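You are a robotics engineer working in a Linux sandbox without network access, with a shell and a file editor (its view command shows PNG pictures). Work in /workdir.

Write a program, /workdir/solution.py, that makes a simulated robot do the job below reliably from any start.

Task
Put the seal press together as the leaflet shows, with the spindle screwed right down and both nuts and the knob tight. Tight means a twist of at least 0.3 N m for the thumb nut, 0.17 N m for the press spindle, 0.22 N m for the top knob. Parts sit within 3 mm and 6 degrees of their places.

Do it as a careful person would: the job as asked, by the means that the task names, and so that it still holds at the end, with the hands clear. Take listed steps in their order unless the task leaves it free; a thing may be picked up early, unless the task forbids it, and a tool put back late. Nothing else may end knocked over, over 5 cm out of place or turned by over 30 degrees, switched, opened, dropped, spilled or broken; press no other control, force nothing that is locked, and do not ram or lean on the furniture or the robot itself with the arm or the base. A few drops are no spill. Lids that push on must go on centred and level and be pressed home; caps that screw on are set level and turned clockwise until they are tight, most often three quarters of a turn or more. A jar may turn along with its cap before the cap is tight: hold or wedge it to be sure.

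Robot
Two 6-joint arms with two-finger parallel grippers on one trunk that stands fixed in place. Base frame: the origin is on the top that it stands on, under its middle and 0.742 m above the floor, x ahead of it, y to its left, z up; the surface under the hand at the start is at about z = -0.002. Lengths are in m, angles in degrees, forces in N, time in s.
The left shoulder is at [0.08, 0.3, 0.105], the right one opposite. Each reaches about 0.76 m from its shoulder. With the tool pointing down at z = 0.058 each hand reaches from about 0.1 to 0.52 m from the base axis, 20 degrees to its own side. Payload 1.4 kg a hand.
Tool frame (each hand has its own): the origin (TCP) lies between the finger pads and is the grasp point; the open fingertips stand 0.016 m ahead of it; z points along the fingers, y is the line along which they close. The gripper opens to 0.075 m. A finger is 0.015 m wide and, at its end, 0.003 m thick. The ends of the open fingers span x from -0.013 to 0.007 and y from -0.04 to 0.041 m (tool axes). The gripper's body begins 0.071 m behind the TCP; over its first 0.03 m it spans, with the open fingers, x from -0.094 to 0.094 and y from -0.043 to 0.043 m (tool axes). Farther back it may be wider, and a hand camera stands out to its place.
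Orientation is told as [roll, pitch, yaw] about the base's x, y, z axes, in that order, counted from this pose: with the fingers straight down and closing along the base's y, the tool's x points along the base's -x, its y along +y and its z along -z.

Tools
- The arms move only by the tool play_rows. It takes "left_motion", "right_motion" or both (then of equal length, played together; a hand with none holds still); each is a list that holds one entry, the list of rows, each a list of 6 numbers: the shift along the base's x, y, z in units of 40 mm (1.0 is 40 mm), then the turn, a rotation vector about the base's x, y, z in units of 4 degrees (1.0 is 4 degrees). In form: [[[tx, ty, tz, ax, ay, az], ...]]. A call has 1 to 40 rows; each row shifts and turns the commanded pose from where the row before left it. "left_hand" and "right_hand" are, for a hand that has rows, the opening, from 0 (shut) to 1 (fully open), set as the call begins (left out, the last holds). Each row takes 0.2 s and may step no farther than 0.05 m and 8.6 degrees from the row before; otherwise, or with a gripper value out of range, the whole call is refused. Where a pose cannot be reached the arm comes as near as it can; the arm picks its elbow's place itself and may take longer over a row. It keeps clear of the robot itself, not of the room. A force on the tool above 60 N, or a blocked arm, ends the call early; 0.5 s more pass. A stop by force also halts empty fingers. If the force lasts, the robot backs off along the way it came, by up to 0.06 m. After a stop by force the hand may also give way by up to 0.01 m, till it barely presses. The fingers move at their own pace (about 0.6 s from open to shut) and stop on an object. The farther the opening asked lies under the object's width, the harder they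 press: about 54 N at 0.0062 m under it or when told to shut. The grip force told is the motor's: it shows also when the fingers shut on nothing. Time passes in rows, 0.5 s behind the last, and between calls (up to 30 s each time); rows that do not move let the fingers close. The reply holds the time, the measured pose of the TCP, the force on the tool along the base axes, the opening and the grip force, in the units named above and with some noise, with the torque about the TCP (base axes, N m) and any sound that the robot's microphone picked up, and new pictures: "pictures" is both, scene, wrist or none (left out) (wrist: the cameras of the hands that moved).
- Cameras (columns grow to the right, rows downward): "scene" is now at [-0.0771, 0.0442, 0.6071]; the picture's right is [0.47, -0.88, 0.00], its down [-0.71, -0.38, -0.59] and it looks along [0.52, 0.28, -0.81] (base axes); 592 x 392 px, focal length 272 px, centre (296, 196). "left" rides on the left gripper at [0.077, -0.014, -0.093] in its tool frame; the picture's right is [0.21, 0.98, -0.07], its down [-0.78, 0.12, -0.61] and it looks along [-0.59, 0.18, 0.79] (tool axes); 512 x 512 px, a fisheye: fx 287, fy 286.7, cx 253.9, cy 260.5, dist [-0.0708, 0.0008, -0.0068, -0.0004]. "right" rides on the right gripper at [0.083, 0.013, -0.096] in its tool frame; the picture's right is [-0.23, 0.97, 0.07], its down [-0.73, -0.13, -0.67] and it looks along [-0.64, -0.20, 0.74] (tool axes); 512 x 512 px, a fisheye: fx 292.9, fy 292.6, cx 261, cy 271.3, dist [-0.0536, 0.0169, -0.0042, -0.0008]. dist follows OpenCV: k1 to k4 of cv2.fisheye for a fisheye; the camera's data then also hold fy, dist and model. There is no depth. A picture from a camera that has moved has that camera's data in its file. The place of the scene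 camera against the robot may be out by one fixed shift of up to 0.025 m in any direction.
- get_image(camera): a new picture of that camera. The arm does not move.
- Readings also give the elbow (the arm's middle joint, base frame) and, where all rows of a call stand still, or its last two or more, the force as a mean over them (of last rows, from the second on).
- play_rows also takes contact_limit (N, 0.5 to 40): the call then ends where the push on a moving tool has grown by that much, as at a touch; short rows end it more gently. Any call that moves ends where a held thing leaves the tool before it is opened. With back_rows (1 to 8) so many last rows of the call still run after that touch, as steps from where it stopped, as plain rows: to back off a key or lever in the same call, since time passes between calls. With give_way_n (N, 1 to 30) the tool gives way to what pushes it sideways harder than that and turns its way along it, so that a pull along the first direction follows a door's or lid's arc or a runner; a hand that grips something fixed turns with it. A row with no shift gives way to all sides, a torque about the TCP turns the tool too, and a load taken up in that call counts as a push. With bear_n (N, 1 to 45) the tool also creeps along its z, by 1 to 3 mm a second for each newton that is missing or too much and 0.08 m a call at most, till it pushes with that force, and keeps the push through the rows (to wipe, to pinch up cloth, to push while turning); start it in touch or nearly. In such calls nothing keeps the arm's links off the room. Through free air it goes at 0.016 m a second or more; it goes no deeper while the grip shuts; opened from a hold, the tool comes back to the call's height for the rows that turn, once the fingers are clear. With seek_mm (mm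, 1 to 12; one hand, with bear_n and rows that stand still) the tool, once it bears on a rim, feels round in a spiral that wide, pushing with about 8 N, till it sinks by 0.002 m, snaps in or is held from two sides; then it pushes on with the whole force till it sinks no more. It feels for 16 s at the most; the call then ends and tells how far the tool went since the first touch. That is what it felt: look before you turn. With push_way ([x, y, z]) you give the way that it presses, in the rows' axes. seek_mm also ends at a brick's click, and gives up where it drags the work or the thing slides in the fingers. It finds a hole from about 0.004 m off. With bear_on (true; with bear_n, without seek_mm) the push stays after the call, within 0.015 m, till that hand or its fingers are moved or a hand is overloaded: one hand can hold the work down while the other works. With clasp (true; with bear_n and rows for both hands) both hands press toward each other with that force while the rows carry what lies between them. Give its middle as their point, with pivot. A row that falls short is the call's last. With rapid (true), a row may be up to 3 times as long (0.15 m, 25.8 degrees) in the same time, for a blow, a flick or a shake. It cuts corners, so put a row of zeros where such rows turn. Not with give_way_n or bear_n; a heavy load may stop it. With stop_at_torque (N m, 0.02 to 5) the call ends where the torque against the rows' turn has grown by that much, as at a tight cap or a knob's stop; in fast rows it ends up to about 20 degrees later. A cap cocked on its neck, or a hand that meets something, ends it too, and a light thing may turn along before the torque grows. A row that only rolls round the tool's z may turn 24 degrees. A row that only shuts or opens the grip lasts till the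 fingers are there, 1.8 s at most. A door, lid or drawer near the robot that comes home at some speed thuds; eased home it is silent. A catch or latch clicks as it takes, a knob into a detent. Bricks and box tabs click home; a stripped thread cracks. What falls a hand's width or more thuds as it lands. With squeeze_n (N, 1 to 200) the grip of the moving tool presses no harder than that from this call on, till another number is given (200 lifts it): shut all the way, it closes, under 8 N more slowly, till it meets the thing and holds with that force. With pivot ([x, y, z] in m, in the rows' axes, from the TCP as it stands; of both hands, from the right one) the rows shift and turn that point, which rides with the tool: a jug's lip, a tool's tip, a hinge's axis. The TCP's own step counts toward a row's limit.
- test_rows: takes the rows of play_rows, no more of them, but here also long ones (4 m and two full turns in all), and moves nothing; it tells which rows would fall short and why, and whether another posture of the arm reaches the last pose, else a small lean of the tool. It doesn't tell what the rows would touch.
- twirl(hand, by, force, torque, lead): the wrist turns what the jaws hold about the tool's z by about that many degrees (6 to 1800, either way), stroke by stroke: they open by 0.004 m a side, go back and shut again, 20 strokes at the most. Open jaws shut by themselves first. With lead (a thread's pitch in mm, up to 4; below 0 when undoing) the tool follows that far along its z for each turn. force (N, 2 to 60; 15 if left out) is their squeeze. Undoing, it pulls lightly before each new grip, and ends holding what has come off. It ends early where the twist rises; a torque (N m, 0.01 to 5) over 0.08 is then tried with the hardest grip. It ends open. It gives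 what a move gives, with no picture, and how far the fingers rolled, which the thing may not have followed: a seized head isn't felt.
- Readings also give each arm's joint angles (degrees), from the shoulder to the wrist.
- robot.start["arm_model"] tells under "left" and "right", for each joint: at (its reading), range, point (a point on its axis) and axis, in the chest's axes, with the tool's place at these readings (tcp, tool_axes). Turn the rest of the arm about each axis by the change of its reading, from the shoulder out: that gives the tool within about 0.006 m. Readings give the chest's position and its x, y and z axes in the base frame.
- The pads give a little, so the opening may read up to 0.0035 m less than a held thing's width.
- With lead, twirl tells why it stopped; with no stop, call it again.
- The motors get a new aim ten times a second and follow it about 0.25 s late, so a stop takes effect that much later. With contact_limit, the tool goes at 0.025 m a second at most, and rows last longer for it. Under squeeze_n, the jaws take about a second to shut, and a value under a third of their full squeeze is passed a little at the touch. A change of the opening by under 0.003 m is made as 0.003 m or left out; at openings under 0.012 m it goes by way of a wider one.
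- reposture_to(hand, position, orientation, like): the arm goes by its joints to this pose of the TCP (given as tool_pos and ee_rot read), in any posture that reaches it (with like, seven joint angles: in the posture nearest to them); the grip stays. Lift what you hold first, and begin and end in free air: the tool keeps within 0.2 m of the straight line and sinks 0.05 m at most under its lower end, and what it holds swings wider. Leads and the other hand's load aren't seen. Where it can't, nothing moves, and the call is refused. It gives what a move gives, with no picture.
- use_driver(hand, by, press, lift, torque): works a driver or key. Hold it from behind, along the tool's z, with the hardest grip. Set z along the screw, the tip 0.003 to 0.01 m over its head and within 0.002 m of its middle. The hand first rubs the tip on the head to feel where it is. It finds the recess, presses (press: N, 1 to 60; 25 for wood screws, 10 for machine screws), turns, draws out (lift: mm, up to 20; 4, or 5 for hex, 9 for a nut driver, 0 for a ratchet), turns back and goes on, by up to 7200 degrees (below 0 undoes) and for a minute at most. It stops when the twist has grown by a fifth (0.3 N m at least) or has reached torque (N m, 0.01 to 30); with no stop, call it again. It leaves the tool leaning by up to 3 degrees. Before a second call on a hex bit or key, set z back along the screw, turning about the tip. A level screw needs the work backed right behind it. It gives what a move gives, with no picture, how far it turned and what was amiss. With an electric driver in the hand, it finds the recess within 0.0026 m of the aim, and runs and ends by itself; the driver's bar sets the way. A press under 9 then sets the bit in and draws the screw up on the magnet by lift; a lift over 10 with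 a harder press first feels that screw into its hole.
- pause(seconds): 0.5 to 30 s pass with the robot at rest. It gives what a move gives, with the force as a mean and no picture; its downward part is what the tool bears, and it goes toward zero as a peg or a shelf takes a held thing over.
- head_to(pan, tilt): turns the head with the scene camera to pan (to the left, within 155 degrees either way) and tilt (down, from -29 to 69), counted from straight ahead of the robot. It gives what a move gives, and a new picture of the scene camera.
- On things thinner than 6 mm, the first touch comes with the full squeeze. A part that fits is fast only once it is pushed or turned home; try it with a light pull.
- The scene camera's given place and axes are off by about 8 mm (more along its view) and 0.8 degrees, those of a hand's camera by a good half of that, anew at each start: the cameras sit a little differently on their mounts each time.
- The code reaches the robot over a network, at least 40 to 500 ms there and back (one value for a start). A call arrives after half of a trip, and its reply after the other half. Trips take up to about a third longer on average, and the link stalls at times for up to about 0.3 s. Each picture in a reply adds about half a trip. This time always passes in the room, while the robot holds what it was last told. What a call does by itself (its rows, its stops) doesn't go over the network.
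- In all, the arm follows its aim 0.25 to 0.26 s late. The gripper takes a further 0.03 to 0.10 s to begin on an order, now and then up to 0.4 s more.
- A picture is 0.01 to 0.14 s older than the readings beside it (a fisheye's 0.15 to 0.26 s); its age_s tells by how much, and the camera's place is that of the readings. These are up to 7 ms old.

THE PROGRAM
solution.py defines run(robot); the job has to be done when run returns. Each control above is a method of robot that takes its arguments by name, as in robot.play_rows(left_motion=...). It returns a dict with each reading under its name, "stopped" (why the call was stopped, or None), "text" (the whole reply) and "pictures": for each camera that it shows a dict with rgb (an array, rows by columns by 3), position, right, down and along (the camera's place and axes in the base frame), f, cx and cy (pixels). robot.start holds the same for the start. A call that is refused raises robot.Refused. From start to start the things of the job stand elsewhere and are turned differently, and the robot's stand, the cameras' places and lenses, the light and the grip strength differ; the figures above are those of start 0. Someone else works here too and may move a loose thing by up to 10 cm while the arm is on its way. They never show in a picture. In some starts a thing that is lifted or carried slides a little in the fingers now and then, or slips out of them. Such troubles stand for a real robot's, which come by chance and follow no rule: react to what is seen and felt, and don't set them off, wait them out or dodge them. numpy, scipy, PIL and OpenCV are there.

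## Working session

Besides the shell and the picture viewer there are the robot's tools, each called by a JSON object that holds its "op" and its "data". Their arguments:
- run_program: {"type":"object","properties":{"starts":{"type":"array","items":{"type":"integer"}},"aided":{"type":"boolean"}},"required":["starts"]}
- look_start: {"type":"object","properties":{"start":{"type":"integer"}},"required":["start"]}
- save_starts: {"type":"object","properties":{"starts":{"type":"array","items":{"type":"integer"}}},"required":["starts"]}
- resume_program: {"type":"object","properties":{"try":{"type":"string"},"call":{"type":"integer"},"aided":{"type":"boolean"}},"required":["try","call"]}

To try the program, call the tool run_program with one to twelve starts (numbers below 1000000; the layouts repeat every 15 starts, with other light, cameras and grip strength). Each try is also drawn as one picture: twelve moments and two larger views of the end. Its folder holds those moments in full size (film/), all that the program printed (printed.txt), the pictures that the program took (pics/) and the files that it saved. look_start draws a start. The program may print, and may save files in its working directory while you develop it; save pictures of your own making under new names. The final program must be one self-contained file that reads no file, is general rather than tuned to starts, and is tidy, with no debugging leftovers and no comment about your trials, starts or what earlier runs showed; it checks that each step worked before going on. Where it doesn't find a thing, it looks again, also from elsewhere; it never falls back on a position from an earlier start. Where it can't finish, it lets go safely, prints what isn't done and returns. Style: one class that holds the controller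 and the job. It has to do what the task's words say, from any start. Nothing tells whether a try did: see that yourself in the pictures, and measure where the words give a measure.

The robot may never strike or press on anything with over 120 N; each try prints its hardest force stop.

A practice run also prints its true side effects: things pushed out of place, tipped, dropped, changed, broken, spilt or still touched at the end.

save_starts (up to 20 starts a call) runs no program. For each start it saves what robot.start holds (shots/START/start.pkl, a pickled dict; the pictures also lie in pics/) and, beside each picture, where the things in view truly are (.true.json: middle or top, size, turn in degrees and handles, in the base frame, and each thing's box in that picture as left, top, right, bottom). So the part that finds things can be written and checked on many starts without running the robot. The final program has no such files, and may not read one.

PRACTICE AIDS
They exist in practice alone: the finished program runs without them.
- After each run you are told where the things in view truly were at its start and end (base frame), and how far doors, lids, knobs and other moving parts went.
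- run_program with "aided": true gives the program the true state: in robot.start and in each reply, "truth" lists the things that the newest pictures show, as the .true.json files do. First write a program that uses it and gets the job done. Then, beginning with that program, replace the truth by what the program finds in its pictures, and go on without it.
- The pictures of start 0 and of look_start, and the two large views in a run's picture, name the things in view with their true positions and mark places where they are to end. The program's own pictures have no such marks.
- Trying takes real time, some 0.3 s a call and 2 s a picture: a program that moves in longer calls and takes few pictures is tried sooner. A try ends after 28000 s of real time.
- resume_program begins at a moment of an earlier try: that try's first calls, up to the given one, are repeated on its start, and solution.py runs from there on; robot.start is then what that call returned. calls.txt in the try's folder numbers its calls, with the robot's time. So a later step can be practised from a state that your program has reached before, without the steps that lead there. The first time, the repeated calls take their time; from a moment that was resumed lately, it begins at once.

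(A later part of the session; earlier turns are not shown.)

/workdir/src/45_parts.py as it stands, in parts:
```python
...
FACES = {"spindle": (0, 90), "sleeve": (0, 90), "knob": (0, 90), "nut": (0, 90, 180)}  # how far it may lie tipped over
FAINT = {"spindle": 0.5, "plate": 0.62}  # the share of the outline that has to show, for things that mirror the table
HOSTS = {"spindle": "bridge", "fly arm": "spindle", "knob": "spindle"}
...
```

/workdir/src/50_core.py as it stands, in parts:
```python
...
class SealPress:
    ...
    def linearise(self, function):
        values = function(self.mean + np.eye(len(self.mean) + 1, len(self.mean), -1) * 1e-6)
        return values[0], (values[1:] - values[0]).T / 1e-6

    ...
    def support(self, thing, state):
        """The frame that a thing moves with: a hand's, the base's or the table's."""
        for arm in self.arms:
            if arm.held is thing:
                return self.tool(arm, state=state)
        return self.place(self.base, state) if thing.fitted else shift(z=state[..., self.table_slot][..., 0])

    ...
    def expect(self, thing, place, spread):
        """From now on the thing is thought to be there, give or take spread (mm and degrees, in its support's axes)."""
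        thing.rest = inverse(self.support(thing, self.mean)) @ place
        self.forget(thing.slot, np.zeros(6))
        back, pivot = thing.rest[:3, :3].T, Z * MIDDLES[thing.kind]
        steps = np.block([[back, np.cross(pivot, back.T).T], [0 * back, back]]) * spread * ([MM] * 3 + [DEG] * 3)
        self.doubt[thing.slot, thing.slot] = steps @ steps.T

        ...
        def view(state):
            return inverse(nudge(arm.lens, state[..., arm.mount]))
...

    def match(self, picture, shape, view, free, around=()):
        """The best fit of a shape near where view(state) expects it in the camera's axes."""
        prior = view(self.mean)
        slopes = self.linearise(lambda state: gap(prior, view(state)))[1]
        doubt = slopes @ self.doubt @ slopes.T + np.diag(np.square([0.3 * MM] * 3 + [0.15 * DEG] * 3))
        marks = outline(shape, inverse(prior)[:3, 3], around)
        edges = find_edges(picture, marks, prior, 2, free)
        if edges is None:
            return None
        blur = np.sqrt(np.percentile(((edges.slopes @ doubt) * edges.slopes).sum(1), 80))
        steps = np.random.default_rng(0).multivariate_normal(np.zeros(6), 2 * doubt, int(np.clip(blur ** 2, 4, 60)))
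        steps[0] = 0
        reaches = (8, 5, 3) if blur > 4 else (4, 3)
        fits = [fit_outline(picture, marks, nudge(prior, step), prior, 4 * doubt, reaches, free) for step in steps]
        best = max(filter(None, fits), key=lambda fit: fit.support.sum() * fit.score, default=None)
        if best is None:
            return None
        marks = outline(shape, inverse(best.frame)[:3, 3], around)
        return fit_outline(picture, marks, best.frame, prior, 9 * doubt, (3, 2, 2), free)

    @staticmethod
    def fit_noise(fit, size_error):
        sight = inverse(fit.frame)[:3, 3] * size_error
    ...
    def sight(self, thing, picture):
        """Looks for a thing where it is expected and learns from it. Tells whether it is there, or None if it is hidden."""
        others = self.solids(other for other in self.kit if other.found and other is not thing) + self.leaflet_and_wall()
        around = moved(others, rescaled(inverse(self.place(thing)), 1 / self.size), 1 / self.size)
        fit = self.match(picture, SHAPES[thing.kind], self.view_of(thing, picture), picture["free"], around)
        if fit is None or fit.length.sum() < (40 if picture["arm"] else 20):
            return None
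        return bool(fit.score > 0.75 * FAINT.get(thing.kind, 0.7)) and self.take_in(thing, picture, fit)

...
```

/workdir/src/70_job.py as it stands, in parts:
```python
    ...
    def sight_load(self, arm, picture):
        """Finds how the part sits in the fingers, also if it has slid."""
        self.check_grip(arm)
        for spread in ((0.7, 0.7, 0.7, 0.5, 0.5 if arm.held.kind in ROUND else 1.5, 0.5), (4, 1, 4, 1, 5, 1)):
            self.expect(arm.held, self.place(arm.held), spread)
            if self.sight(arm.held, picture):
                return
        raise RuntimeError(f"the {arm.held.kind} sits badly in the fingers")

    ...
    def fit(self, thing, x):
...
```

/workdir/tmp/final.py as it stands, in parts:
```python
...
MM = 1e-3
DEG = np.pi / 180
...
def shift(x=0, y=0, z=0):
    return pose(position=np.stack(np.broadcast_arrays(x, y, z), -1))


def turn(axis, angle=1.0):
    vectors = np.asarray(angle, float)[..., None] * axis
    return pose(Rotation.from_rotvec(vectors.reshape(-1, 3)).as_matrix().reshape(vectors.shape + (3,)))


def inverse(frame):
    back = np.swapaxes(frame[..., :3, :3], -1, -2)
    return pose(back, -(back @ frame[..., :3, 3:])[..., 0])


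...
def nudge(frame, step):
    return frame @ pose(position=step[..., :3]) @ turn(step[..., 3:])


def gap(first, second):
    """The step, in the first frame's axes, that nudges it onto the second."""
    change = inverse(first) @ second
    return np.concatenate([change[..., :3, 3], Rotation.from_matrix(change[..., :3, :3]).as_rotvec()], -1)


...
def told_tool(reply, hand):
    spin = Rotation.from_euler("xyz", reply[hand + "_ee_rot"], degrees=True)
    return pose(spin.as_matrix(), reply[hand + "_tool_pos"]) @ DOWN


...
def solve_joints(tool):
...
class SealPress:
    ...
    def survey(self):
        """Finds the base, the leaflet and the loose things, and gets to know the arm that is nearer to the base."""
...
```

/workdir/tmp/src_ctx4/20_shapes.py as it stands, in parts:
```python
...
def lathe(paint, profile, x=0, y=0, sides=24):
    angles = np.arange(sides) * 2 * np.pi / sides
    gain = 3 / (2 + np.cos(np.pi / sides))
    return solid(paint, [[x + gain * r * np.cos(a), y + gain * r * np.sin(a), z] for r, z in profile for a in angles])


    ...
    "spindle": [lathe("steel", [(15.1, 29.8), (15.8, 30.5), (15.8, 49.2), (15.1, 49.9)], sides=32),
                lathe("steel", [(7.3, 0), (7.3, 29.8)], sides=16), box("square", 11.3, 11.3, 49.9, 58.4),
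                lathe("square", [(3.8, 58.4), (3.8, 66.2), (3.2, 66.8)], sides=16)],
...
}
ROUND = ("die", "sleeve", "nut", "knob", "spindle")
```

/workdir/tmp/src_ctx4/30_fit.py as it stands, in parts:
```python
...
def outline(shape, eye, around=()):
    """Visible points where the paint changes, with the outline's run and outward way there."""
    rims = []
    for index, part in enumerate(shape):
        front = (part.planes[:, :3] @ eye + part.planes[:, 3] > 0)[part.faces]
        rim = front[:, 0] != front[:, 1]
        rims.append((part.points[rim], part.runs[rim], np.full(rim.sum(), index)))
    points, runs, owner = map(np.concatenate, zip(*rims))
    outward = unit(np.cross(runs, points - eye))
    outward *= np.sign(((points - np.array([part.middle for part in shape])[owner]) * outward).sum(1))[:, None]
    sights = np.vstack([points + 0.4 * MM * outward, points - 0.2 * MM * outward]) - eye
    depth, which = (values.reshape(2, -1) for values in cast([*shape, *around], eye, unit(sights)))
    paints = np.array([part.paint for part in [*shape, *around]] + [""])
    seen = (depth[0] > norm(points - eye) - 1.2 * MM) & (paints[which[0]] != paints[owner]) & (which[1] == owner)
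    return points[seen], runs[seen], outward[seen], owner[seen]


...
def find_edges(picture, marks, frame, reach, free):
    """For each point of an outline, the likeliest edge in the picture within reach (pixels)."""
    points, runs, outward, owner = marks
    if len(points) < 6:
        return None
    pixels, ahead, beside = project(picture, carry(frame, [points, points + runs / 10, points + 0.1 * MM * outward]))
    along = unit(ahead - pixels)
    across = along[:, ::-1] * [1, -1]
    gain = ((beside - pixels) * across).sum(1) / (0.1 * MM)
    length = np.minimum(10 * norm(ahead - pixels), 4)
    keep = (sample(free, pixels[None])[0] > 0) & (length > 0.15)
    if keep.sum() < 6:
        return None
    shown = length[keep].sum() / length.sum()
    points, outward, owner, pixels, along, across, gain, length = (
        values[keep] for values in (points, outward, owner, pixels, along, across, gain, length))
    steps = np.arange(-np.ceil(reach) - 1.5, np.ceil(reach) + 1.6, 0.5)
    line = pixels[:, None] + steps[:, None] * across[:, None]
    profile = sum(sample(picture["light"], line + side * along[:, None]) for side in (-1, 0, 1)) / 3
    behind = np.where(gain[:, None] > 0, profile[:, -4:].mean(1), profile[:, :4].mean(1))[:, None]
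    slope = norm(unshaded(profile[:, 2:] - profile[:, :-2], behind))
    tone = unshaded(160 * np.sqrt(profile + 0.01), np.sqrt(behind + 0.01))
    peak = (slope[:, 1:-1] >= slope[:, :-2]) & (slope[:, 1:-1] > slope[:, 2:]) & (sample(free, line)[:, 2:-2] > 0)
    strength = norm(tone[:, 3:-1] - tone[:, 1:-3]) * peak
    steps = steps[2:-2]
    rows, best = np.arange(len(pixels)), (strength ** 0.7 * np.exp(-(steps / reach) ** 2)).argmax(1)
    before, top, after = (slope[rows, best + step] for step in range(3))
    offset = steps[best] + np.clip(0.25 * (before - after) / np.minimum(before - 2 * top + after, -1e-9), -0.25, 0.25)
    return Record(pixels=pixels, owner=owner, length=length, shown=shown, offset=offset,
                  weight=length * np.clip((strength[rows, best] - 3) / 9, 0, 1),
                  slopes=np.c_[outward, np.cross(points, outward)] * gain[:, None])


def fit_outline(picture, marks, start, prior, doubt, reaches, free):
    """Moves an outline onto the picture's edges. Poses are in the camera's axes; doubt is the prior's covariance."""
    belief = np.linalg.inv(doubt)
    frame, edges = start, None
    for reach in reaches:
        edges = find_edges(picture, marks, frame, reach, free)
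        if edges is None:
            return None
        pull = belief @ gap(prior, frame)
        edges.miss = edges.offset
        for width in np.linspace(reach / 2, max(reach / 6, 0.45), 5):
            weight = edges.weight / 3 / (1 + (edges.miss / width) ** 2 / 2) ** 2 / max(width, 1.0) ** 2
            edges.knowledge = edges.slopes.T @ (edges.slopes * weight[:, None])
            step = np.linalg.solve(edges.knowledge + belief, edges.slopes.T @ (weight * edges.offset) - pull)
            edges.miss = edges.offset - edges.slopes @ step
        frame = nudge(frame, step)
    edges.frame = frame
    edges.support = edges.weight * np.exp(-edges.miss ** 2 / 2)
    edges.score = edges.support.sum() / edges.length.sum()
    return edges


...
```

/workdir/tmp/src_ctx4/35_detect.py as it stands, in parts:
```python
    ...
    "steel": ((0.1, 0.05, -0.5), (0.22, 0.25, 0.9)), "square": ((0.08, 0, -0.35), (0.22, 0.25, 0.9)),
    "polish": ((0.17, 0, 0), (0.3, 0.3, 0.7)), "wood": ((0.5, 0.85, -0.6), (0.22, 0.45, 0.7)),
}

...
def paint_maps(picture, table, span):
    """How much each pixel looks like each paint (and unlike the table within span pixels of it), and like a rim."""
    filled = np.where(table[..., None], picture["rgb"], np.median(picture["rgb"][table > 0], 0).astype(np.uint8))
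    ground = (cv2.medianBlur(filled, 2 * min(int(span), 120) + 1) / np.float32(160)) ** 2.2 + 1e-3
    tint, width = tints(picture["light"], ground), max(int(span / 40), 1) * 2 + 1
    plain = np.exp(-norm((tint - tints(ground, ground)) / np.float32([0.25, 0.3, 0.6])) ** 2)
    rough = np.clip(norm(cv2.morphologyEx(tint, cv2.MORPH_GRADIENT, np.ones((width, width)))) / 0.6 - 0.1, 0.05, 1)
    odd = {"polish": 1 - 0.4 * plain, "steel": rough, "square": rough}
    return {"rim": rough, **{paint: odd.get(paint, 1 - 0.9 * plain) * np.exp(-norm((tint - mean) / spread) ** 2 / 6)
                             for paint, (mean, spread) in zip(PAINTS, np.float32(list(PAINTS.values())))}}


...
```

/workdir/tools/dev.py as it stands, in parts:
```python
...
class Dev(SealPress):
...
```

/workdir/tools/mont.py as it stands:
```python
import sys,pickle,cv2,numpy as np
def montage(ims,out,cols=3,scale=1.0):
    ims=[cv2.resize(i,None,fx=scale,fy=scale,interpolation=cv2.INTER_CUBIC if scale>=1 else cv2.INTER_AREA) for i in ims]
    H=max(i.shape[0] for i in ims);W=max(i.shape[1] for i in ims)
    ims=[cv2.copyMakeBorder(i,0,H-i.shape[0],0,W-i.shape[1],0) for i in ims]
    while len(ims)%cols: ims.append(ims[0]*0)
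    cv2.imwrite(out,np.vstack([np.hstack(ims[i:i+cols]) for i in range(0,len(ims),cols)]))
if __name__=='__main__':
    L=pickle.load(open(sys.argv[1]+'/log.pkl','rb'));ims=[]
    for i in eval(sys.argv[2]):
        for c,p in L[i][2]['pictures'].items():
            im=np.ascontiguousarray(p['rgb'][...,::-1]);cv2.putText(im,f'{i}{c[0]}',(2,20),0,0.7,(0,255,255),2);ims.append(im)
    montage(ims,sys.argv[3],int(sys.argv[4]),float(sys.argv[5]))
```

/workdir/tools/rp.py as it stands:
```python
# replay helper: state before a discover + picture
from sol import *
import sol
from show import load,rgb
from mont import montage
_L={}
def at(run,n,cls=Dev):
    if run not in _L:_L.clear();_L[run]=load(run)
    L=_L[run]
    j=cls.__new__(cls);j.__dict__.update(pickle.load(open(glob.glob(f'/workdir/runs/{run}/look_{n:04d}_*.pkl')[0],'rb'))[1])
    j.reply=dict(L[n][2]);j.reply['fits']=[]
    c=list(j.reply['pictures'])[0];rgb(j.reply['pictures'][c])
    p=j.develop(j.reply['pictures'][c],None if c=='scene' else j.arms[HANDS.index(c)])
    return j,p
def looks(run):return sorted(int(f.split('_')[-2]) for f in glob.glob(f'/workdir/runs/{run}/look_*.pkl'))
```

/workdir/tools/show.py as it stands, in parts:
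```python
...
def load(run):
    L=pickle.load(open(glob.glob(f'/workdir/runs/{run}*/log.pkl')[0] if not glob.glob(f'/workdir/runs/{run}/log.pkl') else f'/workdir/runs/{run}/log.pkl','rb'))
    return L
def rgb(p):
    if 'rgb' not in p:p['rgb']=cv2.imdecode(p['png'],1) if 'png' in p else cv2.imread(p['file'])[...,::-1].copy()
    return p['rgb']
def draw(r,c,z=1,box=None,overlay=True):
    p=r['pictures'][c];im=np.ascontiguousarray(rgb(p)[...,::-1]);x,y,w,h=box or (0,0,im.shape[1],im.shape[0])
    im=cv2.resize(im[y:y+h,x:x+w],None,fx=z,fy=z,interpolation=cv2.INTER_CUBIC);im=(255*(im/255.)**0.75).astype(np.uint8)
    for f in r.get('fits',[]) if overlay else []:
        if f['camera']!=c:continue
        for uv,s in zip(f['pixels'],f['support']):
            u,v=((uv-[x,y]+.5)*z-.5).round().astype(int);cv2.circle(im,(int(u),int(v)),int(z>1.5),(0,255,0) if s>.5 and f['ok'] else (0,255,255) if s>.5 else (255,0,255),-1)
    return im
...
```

View /workdir/tmp/a.png

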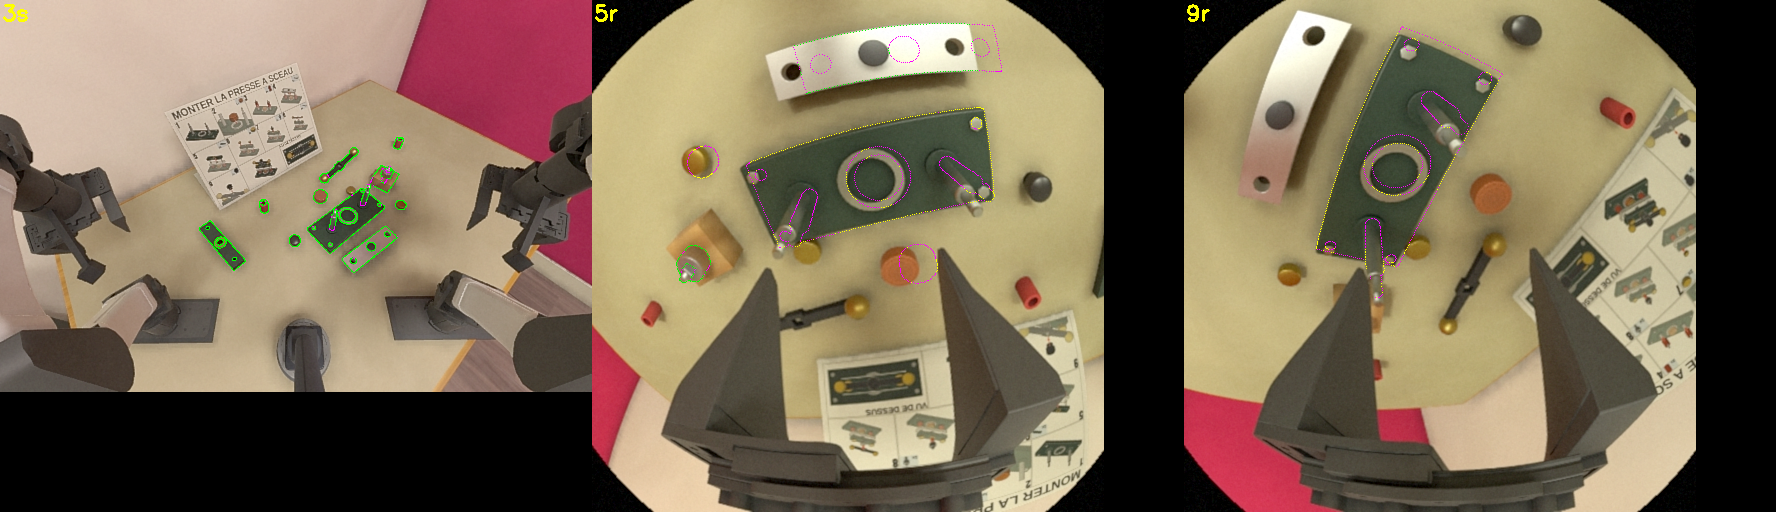

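```bash
cd /workdir/tools && python3 - <<'E'
import json,glob
for s in sorted(int(d.split('/')[-1]) for d in glob.glob('/workdir/shots/*')):
    T={t['name']:t for c in('scene','left','right') for t in json.load(open(f'/workdir/shots/{s}/pics/000_{c}.true.json'))['things']}
    ks=[max(T[n]['size'])/.156 for n in('die plate','press bridge') if n in T]
    if ks and 'spindle block' in T:print(s,round(ks[0],3),[round(1e3*v/ks[0],1) for v in T['spindle block']['size']],end=' | ')
E
echo; cd ..; for a in "15 36 40" "18 37 45" "22 15 21" "24 22 30" "25 33 39" "27 21 29" "23 23 37"; do set -- $a; echo "-- $1"; awk -v a=$2 -v b=$3 '{n=substr($1,2)+0} n>=a && n<=b' runs/017_start$1/dev.txt | grep -E "cand|> locate|not found" | cut -c1-100 | head -7; done
cd tools; python3 - <<'E'
from show import *
ims=[]
for s,n in((15,36),(18,39),(22,17),(24,24),(25,35),(27,23),(23,25),(21,25)):
    L=load(f'017_start{s}');c=list(L[n][2]['pictures'])[0];im=draw(L[n][2],c);cv2.putText(im,f'{s}/{n}',(2,20),0,0.7,(0,255,255),2);ims.append(im)
montage(ims,'/workdir/tmp/a.png',4)
E
```

```text
0 0.923 [60.7, 60.7, 34.7] | 1 1.064 [60.1, 60.1, 34.8] | 2 0.974 [59.5, 59.5, 34.9] | 3 1.032 [60.1, 60.1, 34.9] | 5 0.994 [59.4, 59.4, 35.2] | 6 0.955 [59.7, 59.7, 34.6] | 7 1.019 [59.8, 59.8, 35.3] | 8 0.923 [59.6, 59.6, 34.7] | 9 1.019 [59.8, 59.8, 35.3] | 10 1.0 [60.0, 60.0, 35.0] | 11 1.045 [60.3, 60.3, 35.4] | 12 0.987 [59.8, 59.8, 35.5] | 13 1.0 [60.0, 60.0, 35.0] | 14 1.0 [60.0, 60.0, 35.0] | 15 0.923 [60.7, 60.7, 34.7] | 16 1.064 [60.1, 60.1, 34.8] | 17 0.974 [59.5, 59.5, 34.9] | 18 1.032 [60.1, 60.1, 34.9] | 20 0.994 [59.4, 59.4, 35.2] | 21 0.955 [59.7, 59.7, 34.6] | 22 1.019 [59.8, 59.8, 35.3] | 23 0.923 [59.6, 59.6, 34.7] | 24 1.019 [59.8, 59.8, 35.3] | 25 1.0 [60.0, 60.0, 35.0] | 26 1.045 [60.3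, 60.3, 35.4] | 27 0.987 [59.8, 59.8, 35.5] | 28 1.0 [60.0, 60.0, 35.0] | 29 1.0 [60.0, 60.0, 35.0] | 30 0.923 [60.7, 60.7, 34.7] | 31 1.064 [60.1, 60.1, 34.8] | 
-- 15
[36 92s]  see cand sleeve face 0 m 0.00 sc 0.99 col 0.17 sh 0.62 len 134 [632. 192. -1.]
[36 92s]  see cand sleeve face 90 m 0.00 sc 0.48 col 0.34 sh 0.84 len 177 [655. 189. 11.]
[36 92s]  see cand sleeve face 90 m 0.00 sc 0.72 col 0.38 sh 0.77 len 115 [609. 195. 11.]
[36 92s]  see cand sleeve face 90 m 0.00 sc 0.49 col 0.32 sh 0.81 len 152 [651. 195. 11.]
[36 92s]  not found ['sleeve']
[38 97s]  see cand sleeve face 0 m 0.00 sc 0.99 col 0.21 sh 0.67 len 108 [636. 192. -1.]
[38 97s]  see cand sleeve face 90 m 0.10 sc 0.84 col 0.38 sh 0.79 len 89 [629. 195. 11.]
-- 18
[37 96s]  see cand sleeve face 0 m 0.43 sc 0.97 col 0.48 sh 1.00 len 218 [164. 8. -3.]
[37 96s]  see cand sleeve face 90 m 0.00 sc 0.54 col 0.42 sh 1.00 len 155 [158. -8. 10.]
[37 96s]  see cand sleeve face 90 m 0.00 sc 0.47 col 0.39 sh 1.00 len 206 [178. 40. 10.]
[37 96s]  see cand sleeve face 90 m 0.00 sc 0.47 col 0.39 sh 1.00 len 207 [163. 18. 10.]
[37 96s] > locate bridge
[39 101s]  see cand bridge face 0 m 0.00 sc 0.46 col 0.33 sh 1.00 len 783 [224. 220. -3.]
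[39 101s]  not found ['bridge']
-- 22
[15 35s]  see cand die face 0 m 0.77 sc 0.98 col 0.82 sh 1.00 len 192 [464. -336. -1.]
[15 35s]  see cand die face 0 m 0.75 sc 0.97 col 0.81 sh 1.00 len 192 [440. -328. -1.]
[15 35s] > locate sleeve
[17 39s]  not found ['sleeve']
[19 43s]  see cand sleeve face 0 m 0.53 sc 0.97 col 0.59 sh 1.00 len 168 [712. -288. -1.]
[19 43s]  see cand sleeve face 90 m 0.00 sc 0.54 col 0.49 sh 1.00 len 166 [717. -291. 12.]
[19 43s]  see cand sleeve face 90 m 0.00 sc 0.53 col 0.50 sh 1.00 len 163 [745. -288. 12.]
-- 24
[22 56s]  see cand block face 0 m 0.27 sc 0.76 col 0.62 sh 1.00 len 339 [212. 72. -5.]
[22 56s]  see cand sleeve face 0 m 0.59 sc 0.99 col 0.61 sh 1.00 len 207 [180. -20. -5.]
[22 56s]  see cand sleeve face 90 m 0.00 sc 0.54 col 0.51 sh 1.00 len 146 [174. -4. 8.]
[22 56s]  see cand sleeve face 90 m 0.00 sc 0.54 col 0.51 sh 1.00 len 171 [194. -52. 8.]
[22 56s]  see cand sleeve face 90 m 0.00 sc 0.53 col 0.48 sh 1.00 len 171 [186. -28. 8.]
[22 56s]  see cand sleeve face 90 m 0.00 sc 0.53 col 0.50 sh 1.00 len 147 [166. 20. 8.]
[22 56s]  see cand sleeve face 0 m 0.33 sc 0.93 col 0.51 sh 0.81 len 125 [328. 120. -5.]
-- 25
[33 90s]  see cand sleeve face 0 m 0.48 sc 0.99 col 0.69 sh 0.71 len 150 [168. 356. -3.]
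[33 90s] > locate bridge
[35 95s]  see cand bridge face 0 m 0.00 sc 0.67 col 0.57 sh 0.98 len 808 [400. 496. -3.]
[35 95s]  see cand bridge face 0 m 0.00 sc 0.53 col 0.29 sh 1.00 len 737 [416. 476. -3.]
[35 95s]  not found ['bridge']
[37 100s]  see cand bridge face 0 m 0.20 sc 0.71 col 0.56 sh 1.00 len 673 [400. 496. -3.]
[37 100s]  see cand bridge face 0 m 0.20 sc 0.71 col 0.56 sh 1.00 len 673 [380. 480. -3.]
-- 27
[21 58s]  see cand block face 0 m 0.58 sc 0.88 col 0.85 sh 1.00 len 351 [532. -348. -2.]
[21 58s]  see cand block face 0 m 0.58 sc 0.88 col 0.85 sh 1.00 len 351 [508. -356. -2.]
[21 58s]  see cand block face 0 m 0.57 sc 0.88 col 0.85 sh 1.00 len 351 [540. -372. -2.]
[21 58s]  see cand spindle face 90 m 0.10 sc 0.56 col 0.64 sh 0.86 len 243 [540. -399. 13.]
[21 58s]  see cand spindle face 90 m 0.00 sc 0.51 col 0.12 sh 0.64 len 141 [484. -396. 13.]
[21 58s] > locate fly arm
[23 64s]  not found ['fly arm']
-- 23
[23 60s]  see cand knob face 0 m 0.68 sc 0.98 col 0.72 sh 1.00 len 123 [248. -240. -7.]
[23 60s]  see cand knob face 90 m 0.00 sc 0.58 col 0.64 sh 1.00 len 128 [238. -232. 7.]
[23 60s]  see cand knob face 90 m 0.00 sc 0.56 col 0.67 sh 1.00 len 128 [266. -248. 7.]
[23 60s]  see cand knob face 90 m 0.00 sc 0.50 col 0.71 sh 1.00 len 132 [226. -264. 7.]
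[23 60s] > locate spindle
[25 66s]  see cand spindle face 0 m 0.00 sc 0.50 col 0.62 sh 1.00 len 265 [487. -94. -2.]
[25 66s]  not found ['spindle']
```

View /workdir/tmp/a.png

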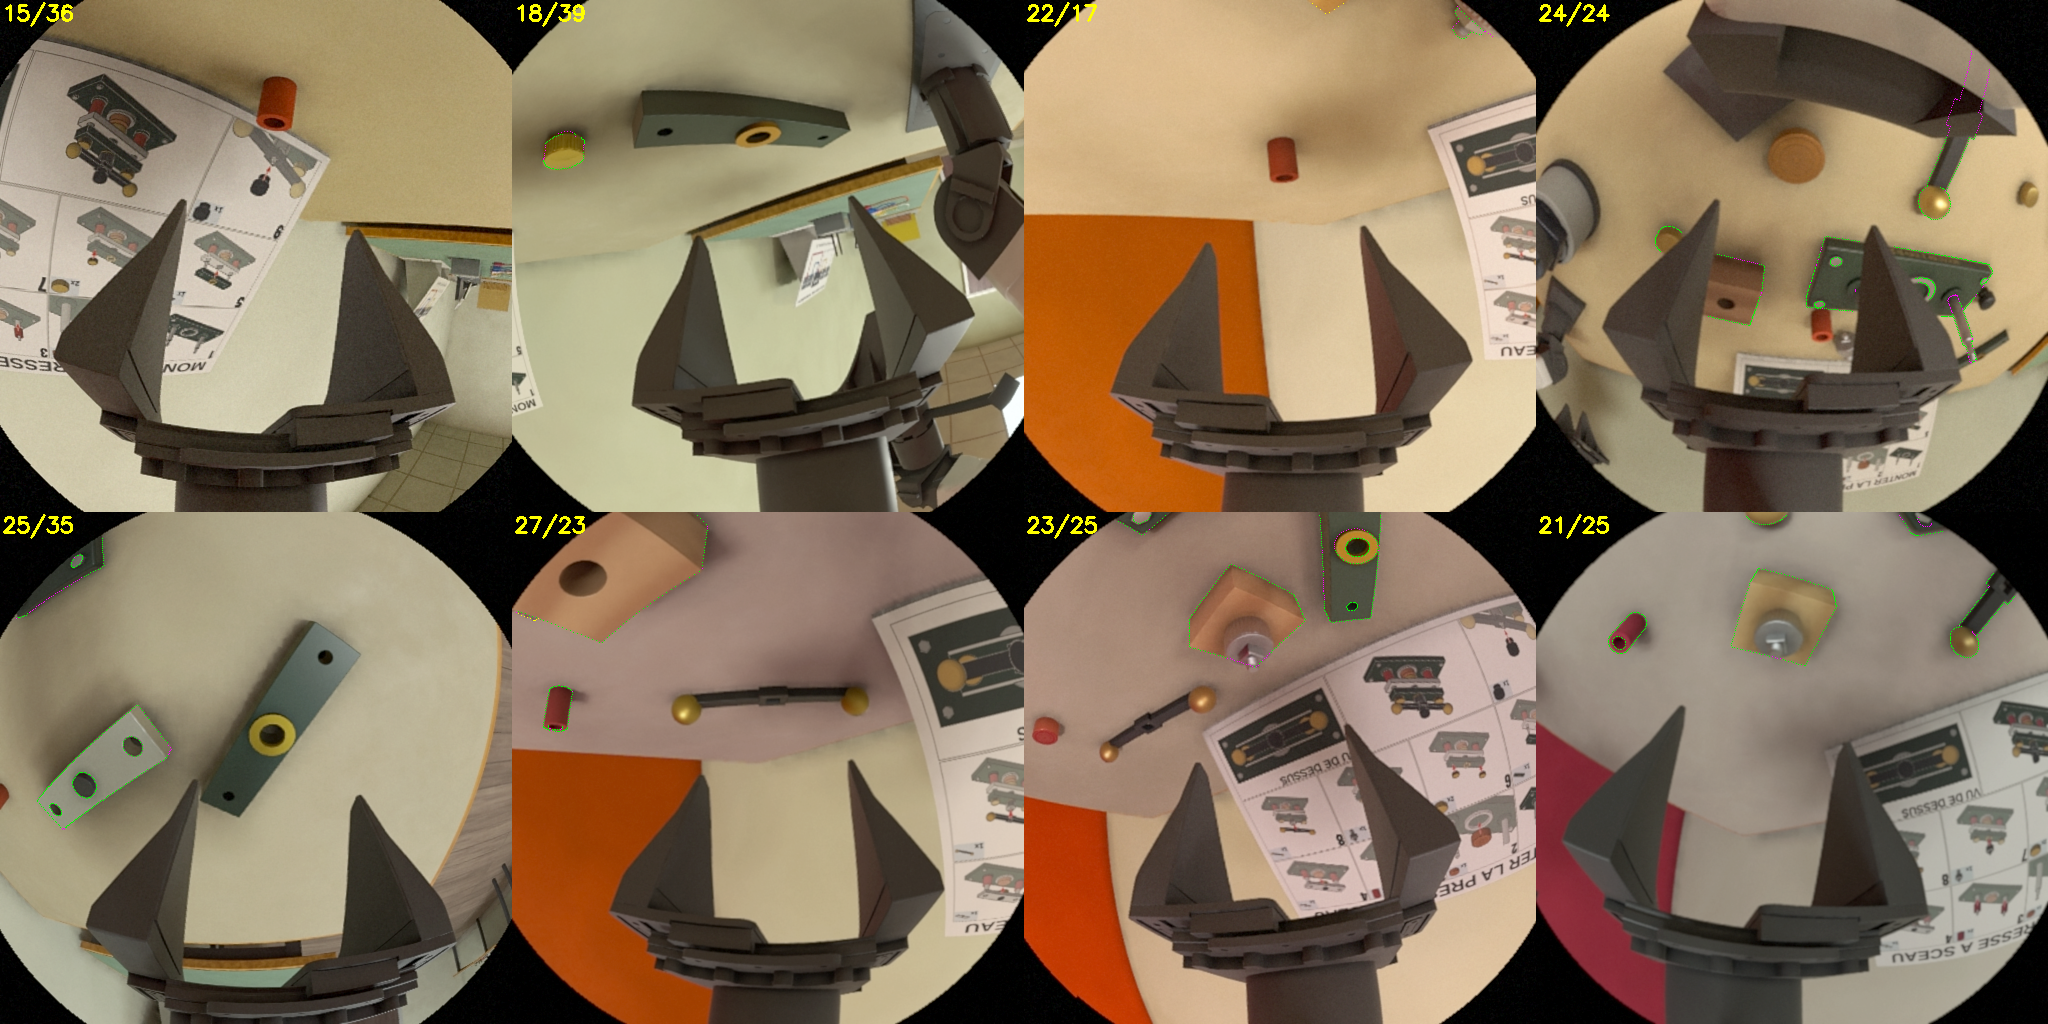

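```bash
cd /workdir/tools && python3 - <<'E'
from rp import *
run='017_start17';L=load(run)
foot=np.array(L[0][2]['chest position'])+[*L[0][2]['arm_model']['right']['point'][0][:2],0]
for n in range(16,28):
    r=L[n][2];print(n,r['time'],(solve_joints(shift(*-foot)@told_tool(r,'right'))/DEG).round(2),r['right_force'],[p.get('age_s') for p in r['pictures'].values()],len(L[n][1].get('right_motion',[[]])[0]))
E
cd ..; for d in runs/017_*; do grep -E "see [a-z ]+ (OK|no) " $d/dev.txt | awk -v d=${d: -2} '{for(i=1;i<=NF;i++) if($i=="chi" && $(i+1)>=18) print d, substr($0,1,100)}' ; done; grep -E "^\[(19|21|23|25) " runs/017_start17/dev.txt | grep -E "OK|no |> view" | cut -c1-140
```

```text
16 41.6 [-35.95  10.09 100.17  69.23   1.1    0.45] [-2.2, 2.6, -1.1] [] 6
17 42.4 [-35.99  10.3  100.04  69.15   1.1    0.41] [-2.9, 3.5, -1.3] [0.23] 1
18 46.5 [-32.3   -9.36 120.78  68.29   1.2   -0.1 ] [1.7, -2.0, 1.7] [] 4
19 47.3 [-32.22  -9.47 121.    67.98   1.2   -0.22] [2.1, -1.7, 0.6] [0.252] 1
20 54.1 [-1.26 33.72 69.43 76.23  1.69  0.64] [-5.5, 0.2, -1.4] [] 7
21 54.9 [-1.27 33.88 69.15 76.85  1.7   0.63] [-6.3, 0.5, -1.6] [0.226] 1
22 59.6 [  1.91   4.61 106.69  67.9    1.     0.21] [2.8, 0.0, 1.0] [] 5
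23 60.4 [  1.84   4.64 106.62  67.44   1.     0.14] [4.0, 0.2, 0.6] [0.239] 1
24 67.5 [ 37.03 -16.56 127.23  68.92   1.9    0.23] [0.0, -1.0, 2.7] [] 9
25 68.3 [ 37.01 -16.5  127.22  68.67   1.9    0.21] [-0.3, -0.4, 0.6] [0.258] 1
26 74.0 [45.49 36.17 63.08 79.63  0.98  1.19] [-3.7, -4.5, -1.5] [] 7
27 74.8 [45.54 36.32 62.96 79.8   0.98  1.14] [-4.0, -4.3, -2.0] [0.246] 1
17 [15 36s] see base OK sc 0.86 sh 0.67 len 677 d 0.35 chi 28 [-3.3 -0.3 -5.6 0.5 0.9 0.2]
17 [23 60s]  see fly arm no sc 0.94 sh 0.72 len 304 d 0.29 chi 45 [-0.2 -2.8 4.6 3.4 -0. 0.6] err [-5.2
17 [23 60s]  see block no sc 0.90 sh 0.91 len 277 d 0.25 chi 131 [5.3 -7.1 -0.7 -2.2 0.4 0.3] err [-7.2
17 [27 75s]  see base OK sc 0.85 sh 0.53 len 813 d 0.23 chi 27 [-1.2 4.2 2.5 0.7 -0.2 0.1]
18 [17 43s]  see die OK sc 0.93 sh 0.87 len 153 d 0.23 chi 18 [-1.8 2.2 1.7 0.9 -1.1 -4.4] err [1.3 -0.
18 [21 53s]  see block OK sc 0.90 sh 1.00 len 324 d 0.25 chi 24 [3.3 -2.2 -1.8 -0.1 -2.3 1.9] err [1.1 
20 [5 13s] see spindle OK sc 0.79 sh 1.00 len 151 d 0.34 chi 18 [11.1 -19. -2. -1.9 0.1 -17.4] err [-7.
20 [7 19s] see plate no sc 0.55 sh 1.00 len 619 d 0.29 chi 51 [-5.1 4.3 -14.5 -9.3 -1. -0.4] err [-17.5
20 [21 54s] see base OK sc 0.88 sh 0.69 len 920 d 0.29 chi 27 [-3. 3.2 0.6 0.1 -1.2 1.]
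20 [25 64s] see fly arm OK sc 0.98 sh 1.00 len 487 d 0.28 chi 21 [-13.3 1.7 -4.6 0.7 -1. 0.8] err [0.3 
20 [29 77s]  see base OK sc 0.88 sh 0.72 len 1117 d 0.25 chi 27 [-3.2 1.5 2.8 0.2 -0.5 0.3]
20 [37 98s]  see base OK sc 0.77 sh 0.58 len 1307 d 0.18 chi 21 [-3. 0.6 1.9 -0.2 -0.1 -0.3]
21 [15 36s] see base OK sc 0.86 sh 0.69 len 712 d 0.33 chi 21 [-0. 1.8 -5.2 0.7 -0.9 -0.1]
21 [25 66s]  see fly arm OK sc 0.92 sh 0.54 len 213 d 0.28 chi 31 [2.7 1.2 -2.7 -0.2 -0.4 0.3] err [1.3
21 [27 71s]  see fly arm OK sc 0.92 sh 0.55 len 203 d 0.30 chi 28 [2.5 1.7 -2.1 0. -0.1 0.4] err [1.1 -
23 [39 106s]  see plate OK sc 0.94 sh 0.45 len 248 d 0.27 chi 21 [0.4 4.1 -2. 5.7 -1.3 -0.] err [-0.9 1
24 [22 56s]  see block no sc 0.76 sh 1.00 len 339 d 0.22 chi 54 [1.9 4.5 0.4 0.3 -0.8 0.2] err [2. -2.8
24 [32 84s]  see block OK sc 0.87 sh 1.00 len 325 d 0.23 chi 34 [-0.1 -3.9 -1.9 -2.4 0.5 0.1] err [1.2 
27 [35 95s]  see base OK sc 0.84 sh 0.86 len 897 d 0.33 chi 23 [3.6 -2.4 -1.7 -0.3 -1.1 -0.]
[19 47s]  see base OK sc 0.73 sh 0.37 len 437 d 0.30 chi 6 [2. 0.7 -2.1 0.3 0.4 0.3]
[19 47s]  see block OK sc 0.97 sh 0.53 len 147 d 0.27 chi 8 [-1.3 -1. 1. 0.6 1. 0.4] err [-0.9 -2.9 2.9] true [0.322 -0.36 0.008] yaw -39.0 
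[19 47s]  see die OK sc 0.98 sh 1.00 len 139 d 0.27 chi 1 [-0.9 0.7 2.5 -1.6 -0.3 -0.6] err [-2.5 -4.3 4.3] true [0.285 -0.45 0.0] yaw -60.0
[19 47s]  > view right [0.43 -0.31 0. ] 0.0900 0.0000
[21 55s]  see base OK sc 0.81 sh 0.07 len 114 d 0.25 chi 14 [-0.5 -5.8 -0.7 -0.8 0.1 -0.3]
[21 55s]  see block no sc 0.45 sh 0.86 len 302 d 0.22 chi -1 [1.1 4.1 -1.5 -0.4 0.3 0.] err [0.3 -3.6 2.6] true [0.322 -0.36 0.008] yaw -39.
[21 55s]  see die OK sc 0.68 sh 0.45 len 62 d 0.27 chi 10 [3.7 -2.1 -0.4 0.3 -0.8 -0.5] err [-0.7 -6.4 3.3] true [0.285 -0.45 0.0] yaw -60.0
[21 55s]  > view right [0.27 -0.29 0.01] 0.0900 0.0000
[23 60s]  see base OK sc 0.82 sh 0.88 len 1329 d 0.24 chi 4 [1.1 1.5 0.2 0.3 0. 0.2]
[23 60s]  see fly arm no sc 0.94 sh 0.72 len 304 d 0.29 chi 45 [-0.2 -2.8 4.6 3.4 -0. 0.6] err [-5.2 -4.8 1.7] true [0.435 -0.304 0.004] yaw
[23 60s]  see block no sc 0.90 sh 0.91 len 277 d 0.25 chi 131 [5.3 -7.1 -0.7 -2.2 0.4 0.3] err [-7.2 -4.8 1.5] true [0.322 -0.36 0.008] yaw 
[23 60s]  see die OK sc 0.97 sh 1.00 len 132 d 0.28 chi 1 [-0.4 0.7 0.2 -1.3 0.6 1.] err [-0.7 -6.5 2.9] true [0.285 -0.45 0.0] yaw -60.0 ti
[23 60s]  see sleeve no sc 0.71 sh 0.20 len 38 d 0.24 chi -1 [-0. -0.1 -0.2 -0.1 -0. -0.2] err [0.3 0.6 1.2] true [0.202 -0.15 0.008] yaw 24
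[23 60s]  see nut OK sc 0.88 sh 1.00 len 109 d 0.24 chi 1 [-0.1 -0.7 -1. 0.2 0.3 14.8] err [-0.7 -4.1 1.1] true [0.217 -0.393 -0.001] yaw -9
[23 60s]  > view right [0.18 -0.21 0. ] 0.0900 0.0000
[25 68s]  see base OK sc 0.85 sh 0.67 len 848 d 0.28 chi 12 [2.9 -2.5 2. 0.2 -0.4 0.2]
[25 68s]  see sleeve OK sc 0.95 sh 0.85 len 160 d 0.24 chi 3 [-1.1 0.2 1.2 0.1 0.5 -3.] err [0.3 0.3 1.6] true [0.202 -0.15 0.008] yaw 24.0 
[25 68s]  see nut OK sc 0.97 sh 1.00 len 91 d 0.28 chi 3 [-0.1 -0.4 -2. -0. 0.6 -2.6] err [-0.9 -3.5 0.9] true [0.217 -0.393 -0.001] yaw -99
[25 68s]  see spindle OK sc 0.47 sh 1.00 len 200 d 0.28 chi 1 [0.6 0.6 0.5 0.7 -0.9 1.] err [0.7 -2.2 1.3] true [0.274 -0.291 0.006] yaw 162
[25 68s]  > view right [0.33 -0.03 0.01] 0.0900 0.0000
```

```bash
cd /workdir && cat runs/01[234]_*/dev.txt | grep -E "see [a-z ]+ (OK|no) " | python3 -c "
import sys,re,collections,numpy as np
D=collections.defaultdict(list)
for l in sys.stdin:
    m=re.search(r'see (.*?) +(OK|no) sc (\S+) sh (\S+) len (\S+) d (\S+)',l)
    if m and float(m[6])<.17:D[m[1]].append([float(x) for x in m.groups()[2:5]])
for k,v in sorted(D.items()):v=np.array(v);print(k,len(v),'sc',np.percentile(v[:,0],[0,10,50]).round(2),'sh',np.percentile(v[:,1],[0,10,50]).round(2),'len',np.percentile(v[:,2],[0,10,50]).round())
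"
```

```text
base 6 sc [0.74 0.78 0.82] sh [0.86 0.86 0.89] len [1723. 1747. 1848.]
bridge 18 sc [0.65 0.84 0.93] sh [0.77 0.86 0.88] len [554. 720. 732.]
bridge held 13 sc [0.64 0.64 0.83] sh [0.76 0.77 0.79] len [652. 664. 702.]
die 4 sc [0.97 0.97 0.98] sh [1. 1. 1.] len [251. 251. 252.]
die held 24 sc [0.89 0.9  0.94] sh [0.64 0.64 0.67] len [137. 137. 188.]
fly arm 5 sc [0.74 0.75 0.82] sh [1. 1. 1.] len [624. 624. 757.]
fly arm held 7 sc [0.81 0.81 0.83] sh [0.84 0.85 0.85] len [675. 675. 677.]
knob 15 sc [0.79 0.82 0.91] sh [0.18 0.25 0.4 ] len [44. 62. 91.]
knob held 4 sc [0.91 0.92 0.95] sh [0.39 0.39 0.4 ] len [56. 57. 60.]
nut 25 sc [0.46 0.5  0.87] sh [0.14 0.16 1.  ] len [ 26.  30. 164.]
nut held 25 sc [0.65 0.77 0.95] sh [0.5  0.53 0.55] len [ 80. 105. 114.]
plate 8 sc [0.87 0.88 0.9 ] sh [0.14 0.29 0.64] len [ 32. 126. 566.]
plate held 11 sc [0.84 0.85 0.87] sh [0.82 0.82 0.83] len [739. 744. 778.]
sleeve 12 sc [0.1  0.77 0.86] sh [0.27 0.27 0.36] len [ 91.  92. 127.]
sleeve held 28 sc [0.75 0.78 0.84] sh [0.6  0.61 0.67] len [198. 201. 218.]
spindle held 5 sc [0.76 0.76 0.79] sh [0.74 0.74 0.74] len [277. 277. 277.]
```

```bash
cd /workdir && cp -r src tmp/src_ctx5 && cat > tools/ed.py <<'E'
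def sub(f,*pairs):
    p=f'/workdir/src/{f}' if '/' not in f else f'/workdir/{f}';s=open(p).read()
    for a,b in zip(pairs[::2],pairs[1::2]):
        assert s.count(a)==1,(f,s.count(a),a[:70]);s=s.replace(a,b)
    open(p,'w').write(s)
def meth(f,name,new):
    import re
    p=f'/workdir/src/{f}';s=open(p).read()
    m=re.search(r'^( *)def %s\(.*?(?=\n\n(?:\1(?:def |@|# ---)|\n))'%name,s+'\n\n\n',re.S|re.M);assert m,name
    open(p,'w').write(s[:m.start()]+new.strip('\n')+(s[m.end():] or '\n'))
E
cd tools && python3 - <<'E'
from ed import *
sub('20_shapes.py','lathe("steel", [(7.3, 0), (7.3, 29.8)]','lathe("thread", [(7.3, 0), (7.3, 29.8)]',
 'ROUND = (','MIRRORS = ("steel", "thread", "square", "polish")  # paints that take on the table\'s colour\nROUND = (')
sub('30_fit.py','''with the outline's run and outward way there."""''','''with the outline's run, its outward way and the contrast to expect."""''',
 'outward[seen], owner[seen]','outward[seen], np.where(np.isin(paints[owner[seen]], MIRRORS), 5, 9)',
 'points, runs, outward, owner = marks','points, runs, outward, contrast = marks',
 'points, outward, owner, pixels, along, across, gain, length = (','points, outward, contrast, pixels, along, across, gain, length = (',
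 '(points, outward, owner, pixels, along','(points, outward, contrast, pixels, along',
 'pixels=pixels, owner=owner,','pixels=pixels, across=across,',
 'np.clip((strength[rows, best] - 3) / 9, 0, 1)','np.clip(strength[rows, best] / contrast - 0.35, 0, 1)',
 '''    edges.score = edges.support.sum() / edges.length.sum()
''','''    facing = (edges.across @ turn(Z, np.arange(12) * 15 * DEG)[:, :2, 0].T) ** 4
    weakest = ((edges.support @ facing + 2) / (edges.length @ facing + 2)).min()
    edges.score = min(edges.support.sum() / edges.length.sum(), 1.5 * weakest)
''',
 '''doubt is the prior's covariance."""''','''doubt is the prior's covariance.
    The score is the share of the outline that shows; it has to show in every direction."""''')
sub('35_detect.py','''"polish": ((0.17''','''"thread": ((0.08, 0, -0.1), (0.22, 0.25, 0.9)), "polish": ((0.17''','''(0.3, 0.3, 0.7)), "wood"''','''(0.3, 0.3, 0.7)),\n    "wood"''',
 '''{"polish": 1 - 0.4 * plain, "steel": rough, "square": rough}''','''{**dict.fromkeys(MIRRORS, rough), "polish": 1 - 0.4 * plain}''')
sub('45_parts.py','''FAINT = {"spindle": 0.5, "plate": 0.62}  # the share of the outline that has to show, for things that mirror the table''',
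 '''FAINT = {"spindle": 0.52, "bridge": 0.62, "plate": 0.66}  # the share of the outline that has to show, where it is low''')
meth('50_core.py','match','''
    def match(self, picture, shape, view, free, around=()):
        """The best fit of a shape near where view(state) expects it in the camera's axes."""
        frame = prior = view(self.mean)
        slopes = self.linearise(lambda state: gap(prior, view(state)))[1]
        doubt = slopes @ self.doubt @ slopes.T + np.diag(np.square([0.3 * MM] * 3 + [0.15 * DEG] * 3))
        marks, random = outline(shape, inverse(prior)[:3, 3], around), np.random.default_rng(0)
        edges = find_edges(picture, marks, prior, 2, free)
        if edges is None:
            return None
        blur = np.sqrt(np.percentile(((edges.slopes @ doubt) * edges.slopes).sum(1), 80))
        shares, reaches = ((2, 0.4, 0.1), (8, 5, 3)) if blur > 4 else ((2,), (4, 3))
        for share in shares:
            steps = random.multivariate_normal(np.zeros(6), share * doubt, int(np.clip(share * blur ** 2 / 2, 4, 60)))
            steps[0] = 0
            fits = [fit_outline(picture, marks, nudge(frame, step), prior, 4 * doubt, reaches, free) for step in steps]
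            if not any(fits):
                return None
            frame = max(filter(None, fits), key=lambda fit: fit.support.sum() * fit.score).frame
            marks = outline(shape, inverse(frame)[:3, 3], around)
        return fit_outline(picture, marks, frame, prior, 9 * doubt, (3, 2, 2), free)
''')
sub('50_core.py','''fit.length.sum() < (40 if picture["arm"] else 20):''','''fit.shown < 0.3 or fit.length.sum() < (40 if picture["arm"] else 20):''',
 '''        return bool(fit.score > 0.75 * FAINT''','''        return bool(fit.score > 0.8 * FAINT''')
sub('70_job.py','''            if self.sight(arm.held, picture):
                return''','''            if self.sight(arm.held, picture) is not False:
                return''')
E
cd .. && ./build.sh && cd tools && cat > h6.py <<'E'
# replay the first 13 calls of logged runs
from rp import *
class Tape:
    Refused=KeyError
    def __init__(s,L):
        s.L=L;s.i=0;s.start=L[0][2]
    def __getattr__(s,n):
        def f(**k):
            s.i+=1
            if s.i>13:raise KeyboardInterrupt
            r=s.L[s.i][2];r['fits']=[]
            for p in r['pictures'].values():rgb(p)
            return r
        return f
for run in sys.argv[1:]:
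    Dev.log=[];j=Dev(Tape(load(run)));out=[];j.say=lambda *a:out.append(' '.join(map(str,a)))
    try:j.survey()
    except KeyboardInterrupt:pass
    print(run[-2:],'base',[l.split('sc ')[1][:4] for l in out if l.startswith('see base')],'| no:',[l[4:38] for l in out if ' no sc' in l and float(l.split('sh ')[1][:4])>.3 and float(l.split('len ')[1].split()[0])>40],[l for l in out if 'not found' in l],[l[6:40]+l[l.find('err'):l.find('true')] for l in out if 'FOUND sp' in l],flush=True)
E
(python3 h6.py 017_start{15,16,17,18,20,21} > ../tmp/o1 & python3 h6.py 017_start{22,23,24,25,26,27} > ../tmp/o2; wait); cat ../tmp/o1 ../tmp/o2
```

```text
15 base ['0.86', '0.77', '0.88', '0.86', '0.86'] | no: [] ["not found ['block', 'spindle']"] []
16 base ['0.88', '0.90', '0.78', '0.90', '0.77'] | no: [] ["not found ['nut']"] ['spindle True face 90 sc 0.77 col 0err [ -7.3 -16.1  -1. ] ']
17 base ['0.80', '0.89', '0.74', '0.80', '0.80'] | no: [] ["not found ['die', 'nut']"] ['spindle True face 90 sc 0.81 col 0err [ -4.9 -20.1   6.4] ']
18 base ['0.91', '0.79', '0.85', '0.89', '0.87'] | no: [] ["not found ['sleeve', 'nut']"] ['spindle True face 90 sc 0.71 col 0err [ 4.  12.4  0.4] ']
22 base ['0.92', '0.90', '0.88', '0.90', '0.82'] | no: [] [] ['spindle True face 90 sc 0.75 col 0err [-31.2  17.2  -0.3] ']
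23 base ['0.74', '0.81', '0.88', '0.87', '0.92'] | no: [] [] ['spindle True face 0 sc 0.85 col 0.err [-8.4 -8.2  4.9] ']
24 base ['0.89', '0.89', '0.89', '0.89', '0.81'] | no: [] ["not found ['plate', 'knob']"] ['spindle True face 90 sc 0.72 col 0err [ 15.  -21.1   5.3] ']
25 base ['0.91', '0.87', '0.89', '0.92', '0.81'] | no: [] ["not found ['bridge', 'sleeve']"] ['spindle True face 0 sc 0.75 col 0.err [-1.8  8.2  2.3] ']
26 base ['0.77', '0.82', '0.73', '0.87', '0.78'] | no: [] [] ['spindle True face 90 sc 0.79 col 0err [-13.6   3.   -2.1] ']
27 base ['0.84', '0.91', '0.76', '0.87', '0.75'] | no: [] [] ['spindle True face 90 sc 0.67 col 0err [ 6.8 -3.1  1.4] ']Traceback (most recent call last):
  File "/workdir/tools/h6.py", line 17, in <module>
    try:j.survey()
        ~~~~~~~~^^
  File "/workdir/tools/sol.py", line 1051, in survey
    self.train(self.worker)
    ~~~~~~~~~~^^^^^^^^^^^^^
  File "/workdir/tools/sol.py", line 1023, in train
    picture = self.view(arm, self.middle(self.base), 0.16, roll * DEG, tilt * DEG)
  File "/workdir/tools/sol.py", line 1704, in outer
    result = inner(self, *a, **k)
  File "/workdir/tools/sol.py", line 1013, in view
    self.travel(arm, postures[clear[0]], None if arm.held else FULL_OPENING)
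    ~~~~~~~~~~~^^^^^^^^^^^^^^^^^^^^^^^^^^^^^^^^^^^^^^^^^^^^^^^^^^^^^^^^^^^^^
  File "/workdir/tools/sol.py", line 876, in travel
    raise RuntimeError(f"the {arm.hand} arm did not arrive ({self.reply['stopped']})")
RuntimeError: the right arm did not arrive (None)
```

```bash
cd /workdir/tools && sed -i 's/except KeyboardInterrupt:pass/except (KeyboardInterrupt,RuntimeError):pass/' h6.py && python3 h6.py 017_start{20,21}; grep -E "cand block" ../runs/017_start15/dev.txt | head -8 | cut -c1-120; python3 show.py 017_start15 "[3,16]" 6 "250,200,150,100" 2 0
```

```text
20 base ['0.81', '0.89'] | no: [] ["not found ['nut']"] ['spindle True face 0 sc 0.69 col 0.err [ -1.6 -14.5   3.6] ']
21 base ['0.88', '0.82', '0.90', '0.90', '0.88'] | no: [] ["not found ['bridge', 'plate']"] ['spindle True face 0 sc 0.71 col 0.err [ 10.3 -11.6   4.1] ']
[3 6s] see cand block face 0 m 0.00 sc 0.59 col 0.50 sh 1.00 len 89 [184. -4. -4.]
[16 37s] see cand block face 0 m 0.00 sc 0.51 col 0.48 sh 1.00 len 96 [180. 0. -1.]
[22 52s] see cand block face 0 m 0.35 sc 0.79 col 0.71 sh 1.00 len 233 [176. 40. -1.]
[22 52s] see cand block face 0 m 0.34 sc 0.79 col 0.71 sh 1.00 len 233 [188. 16. -1.]
```

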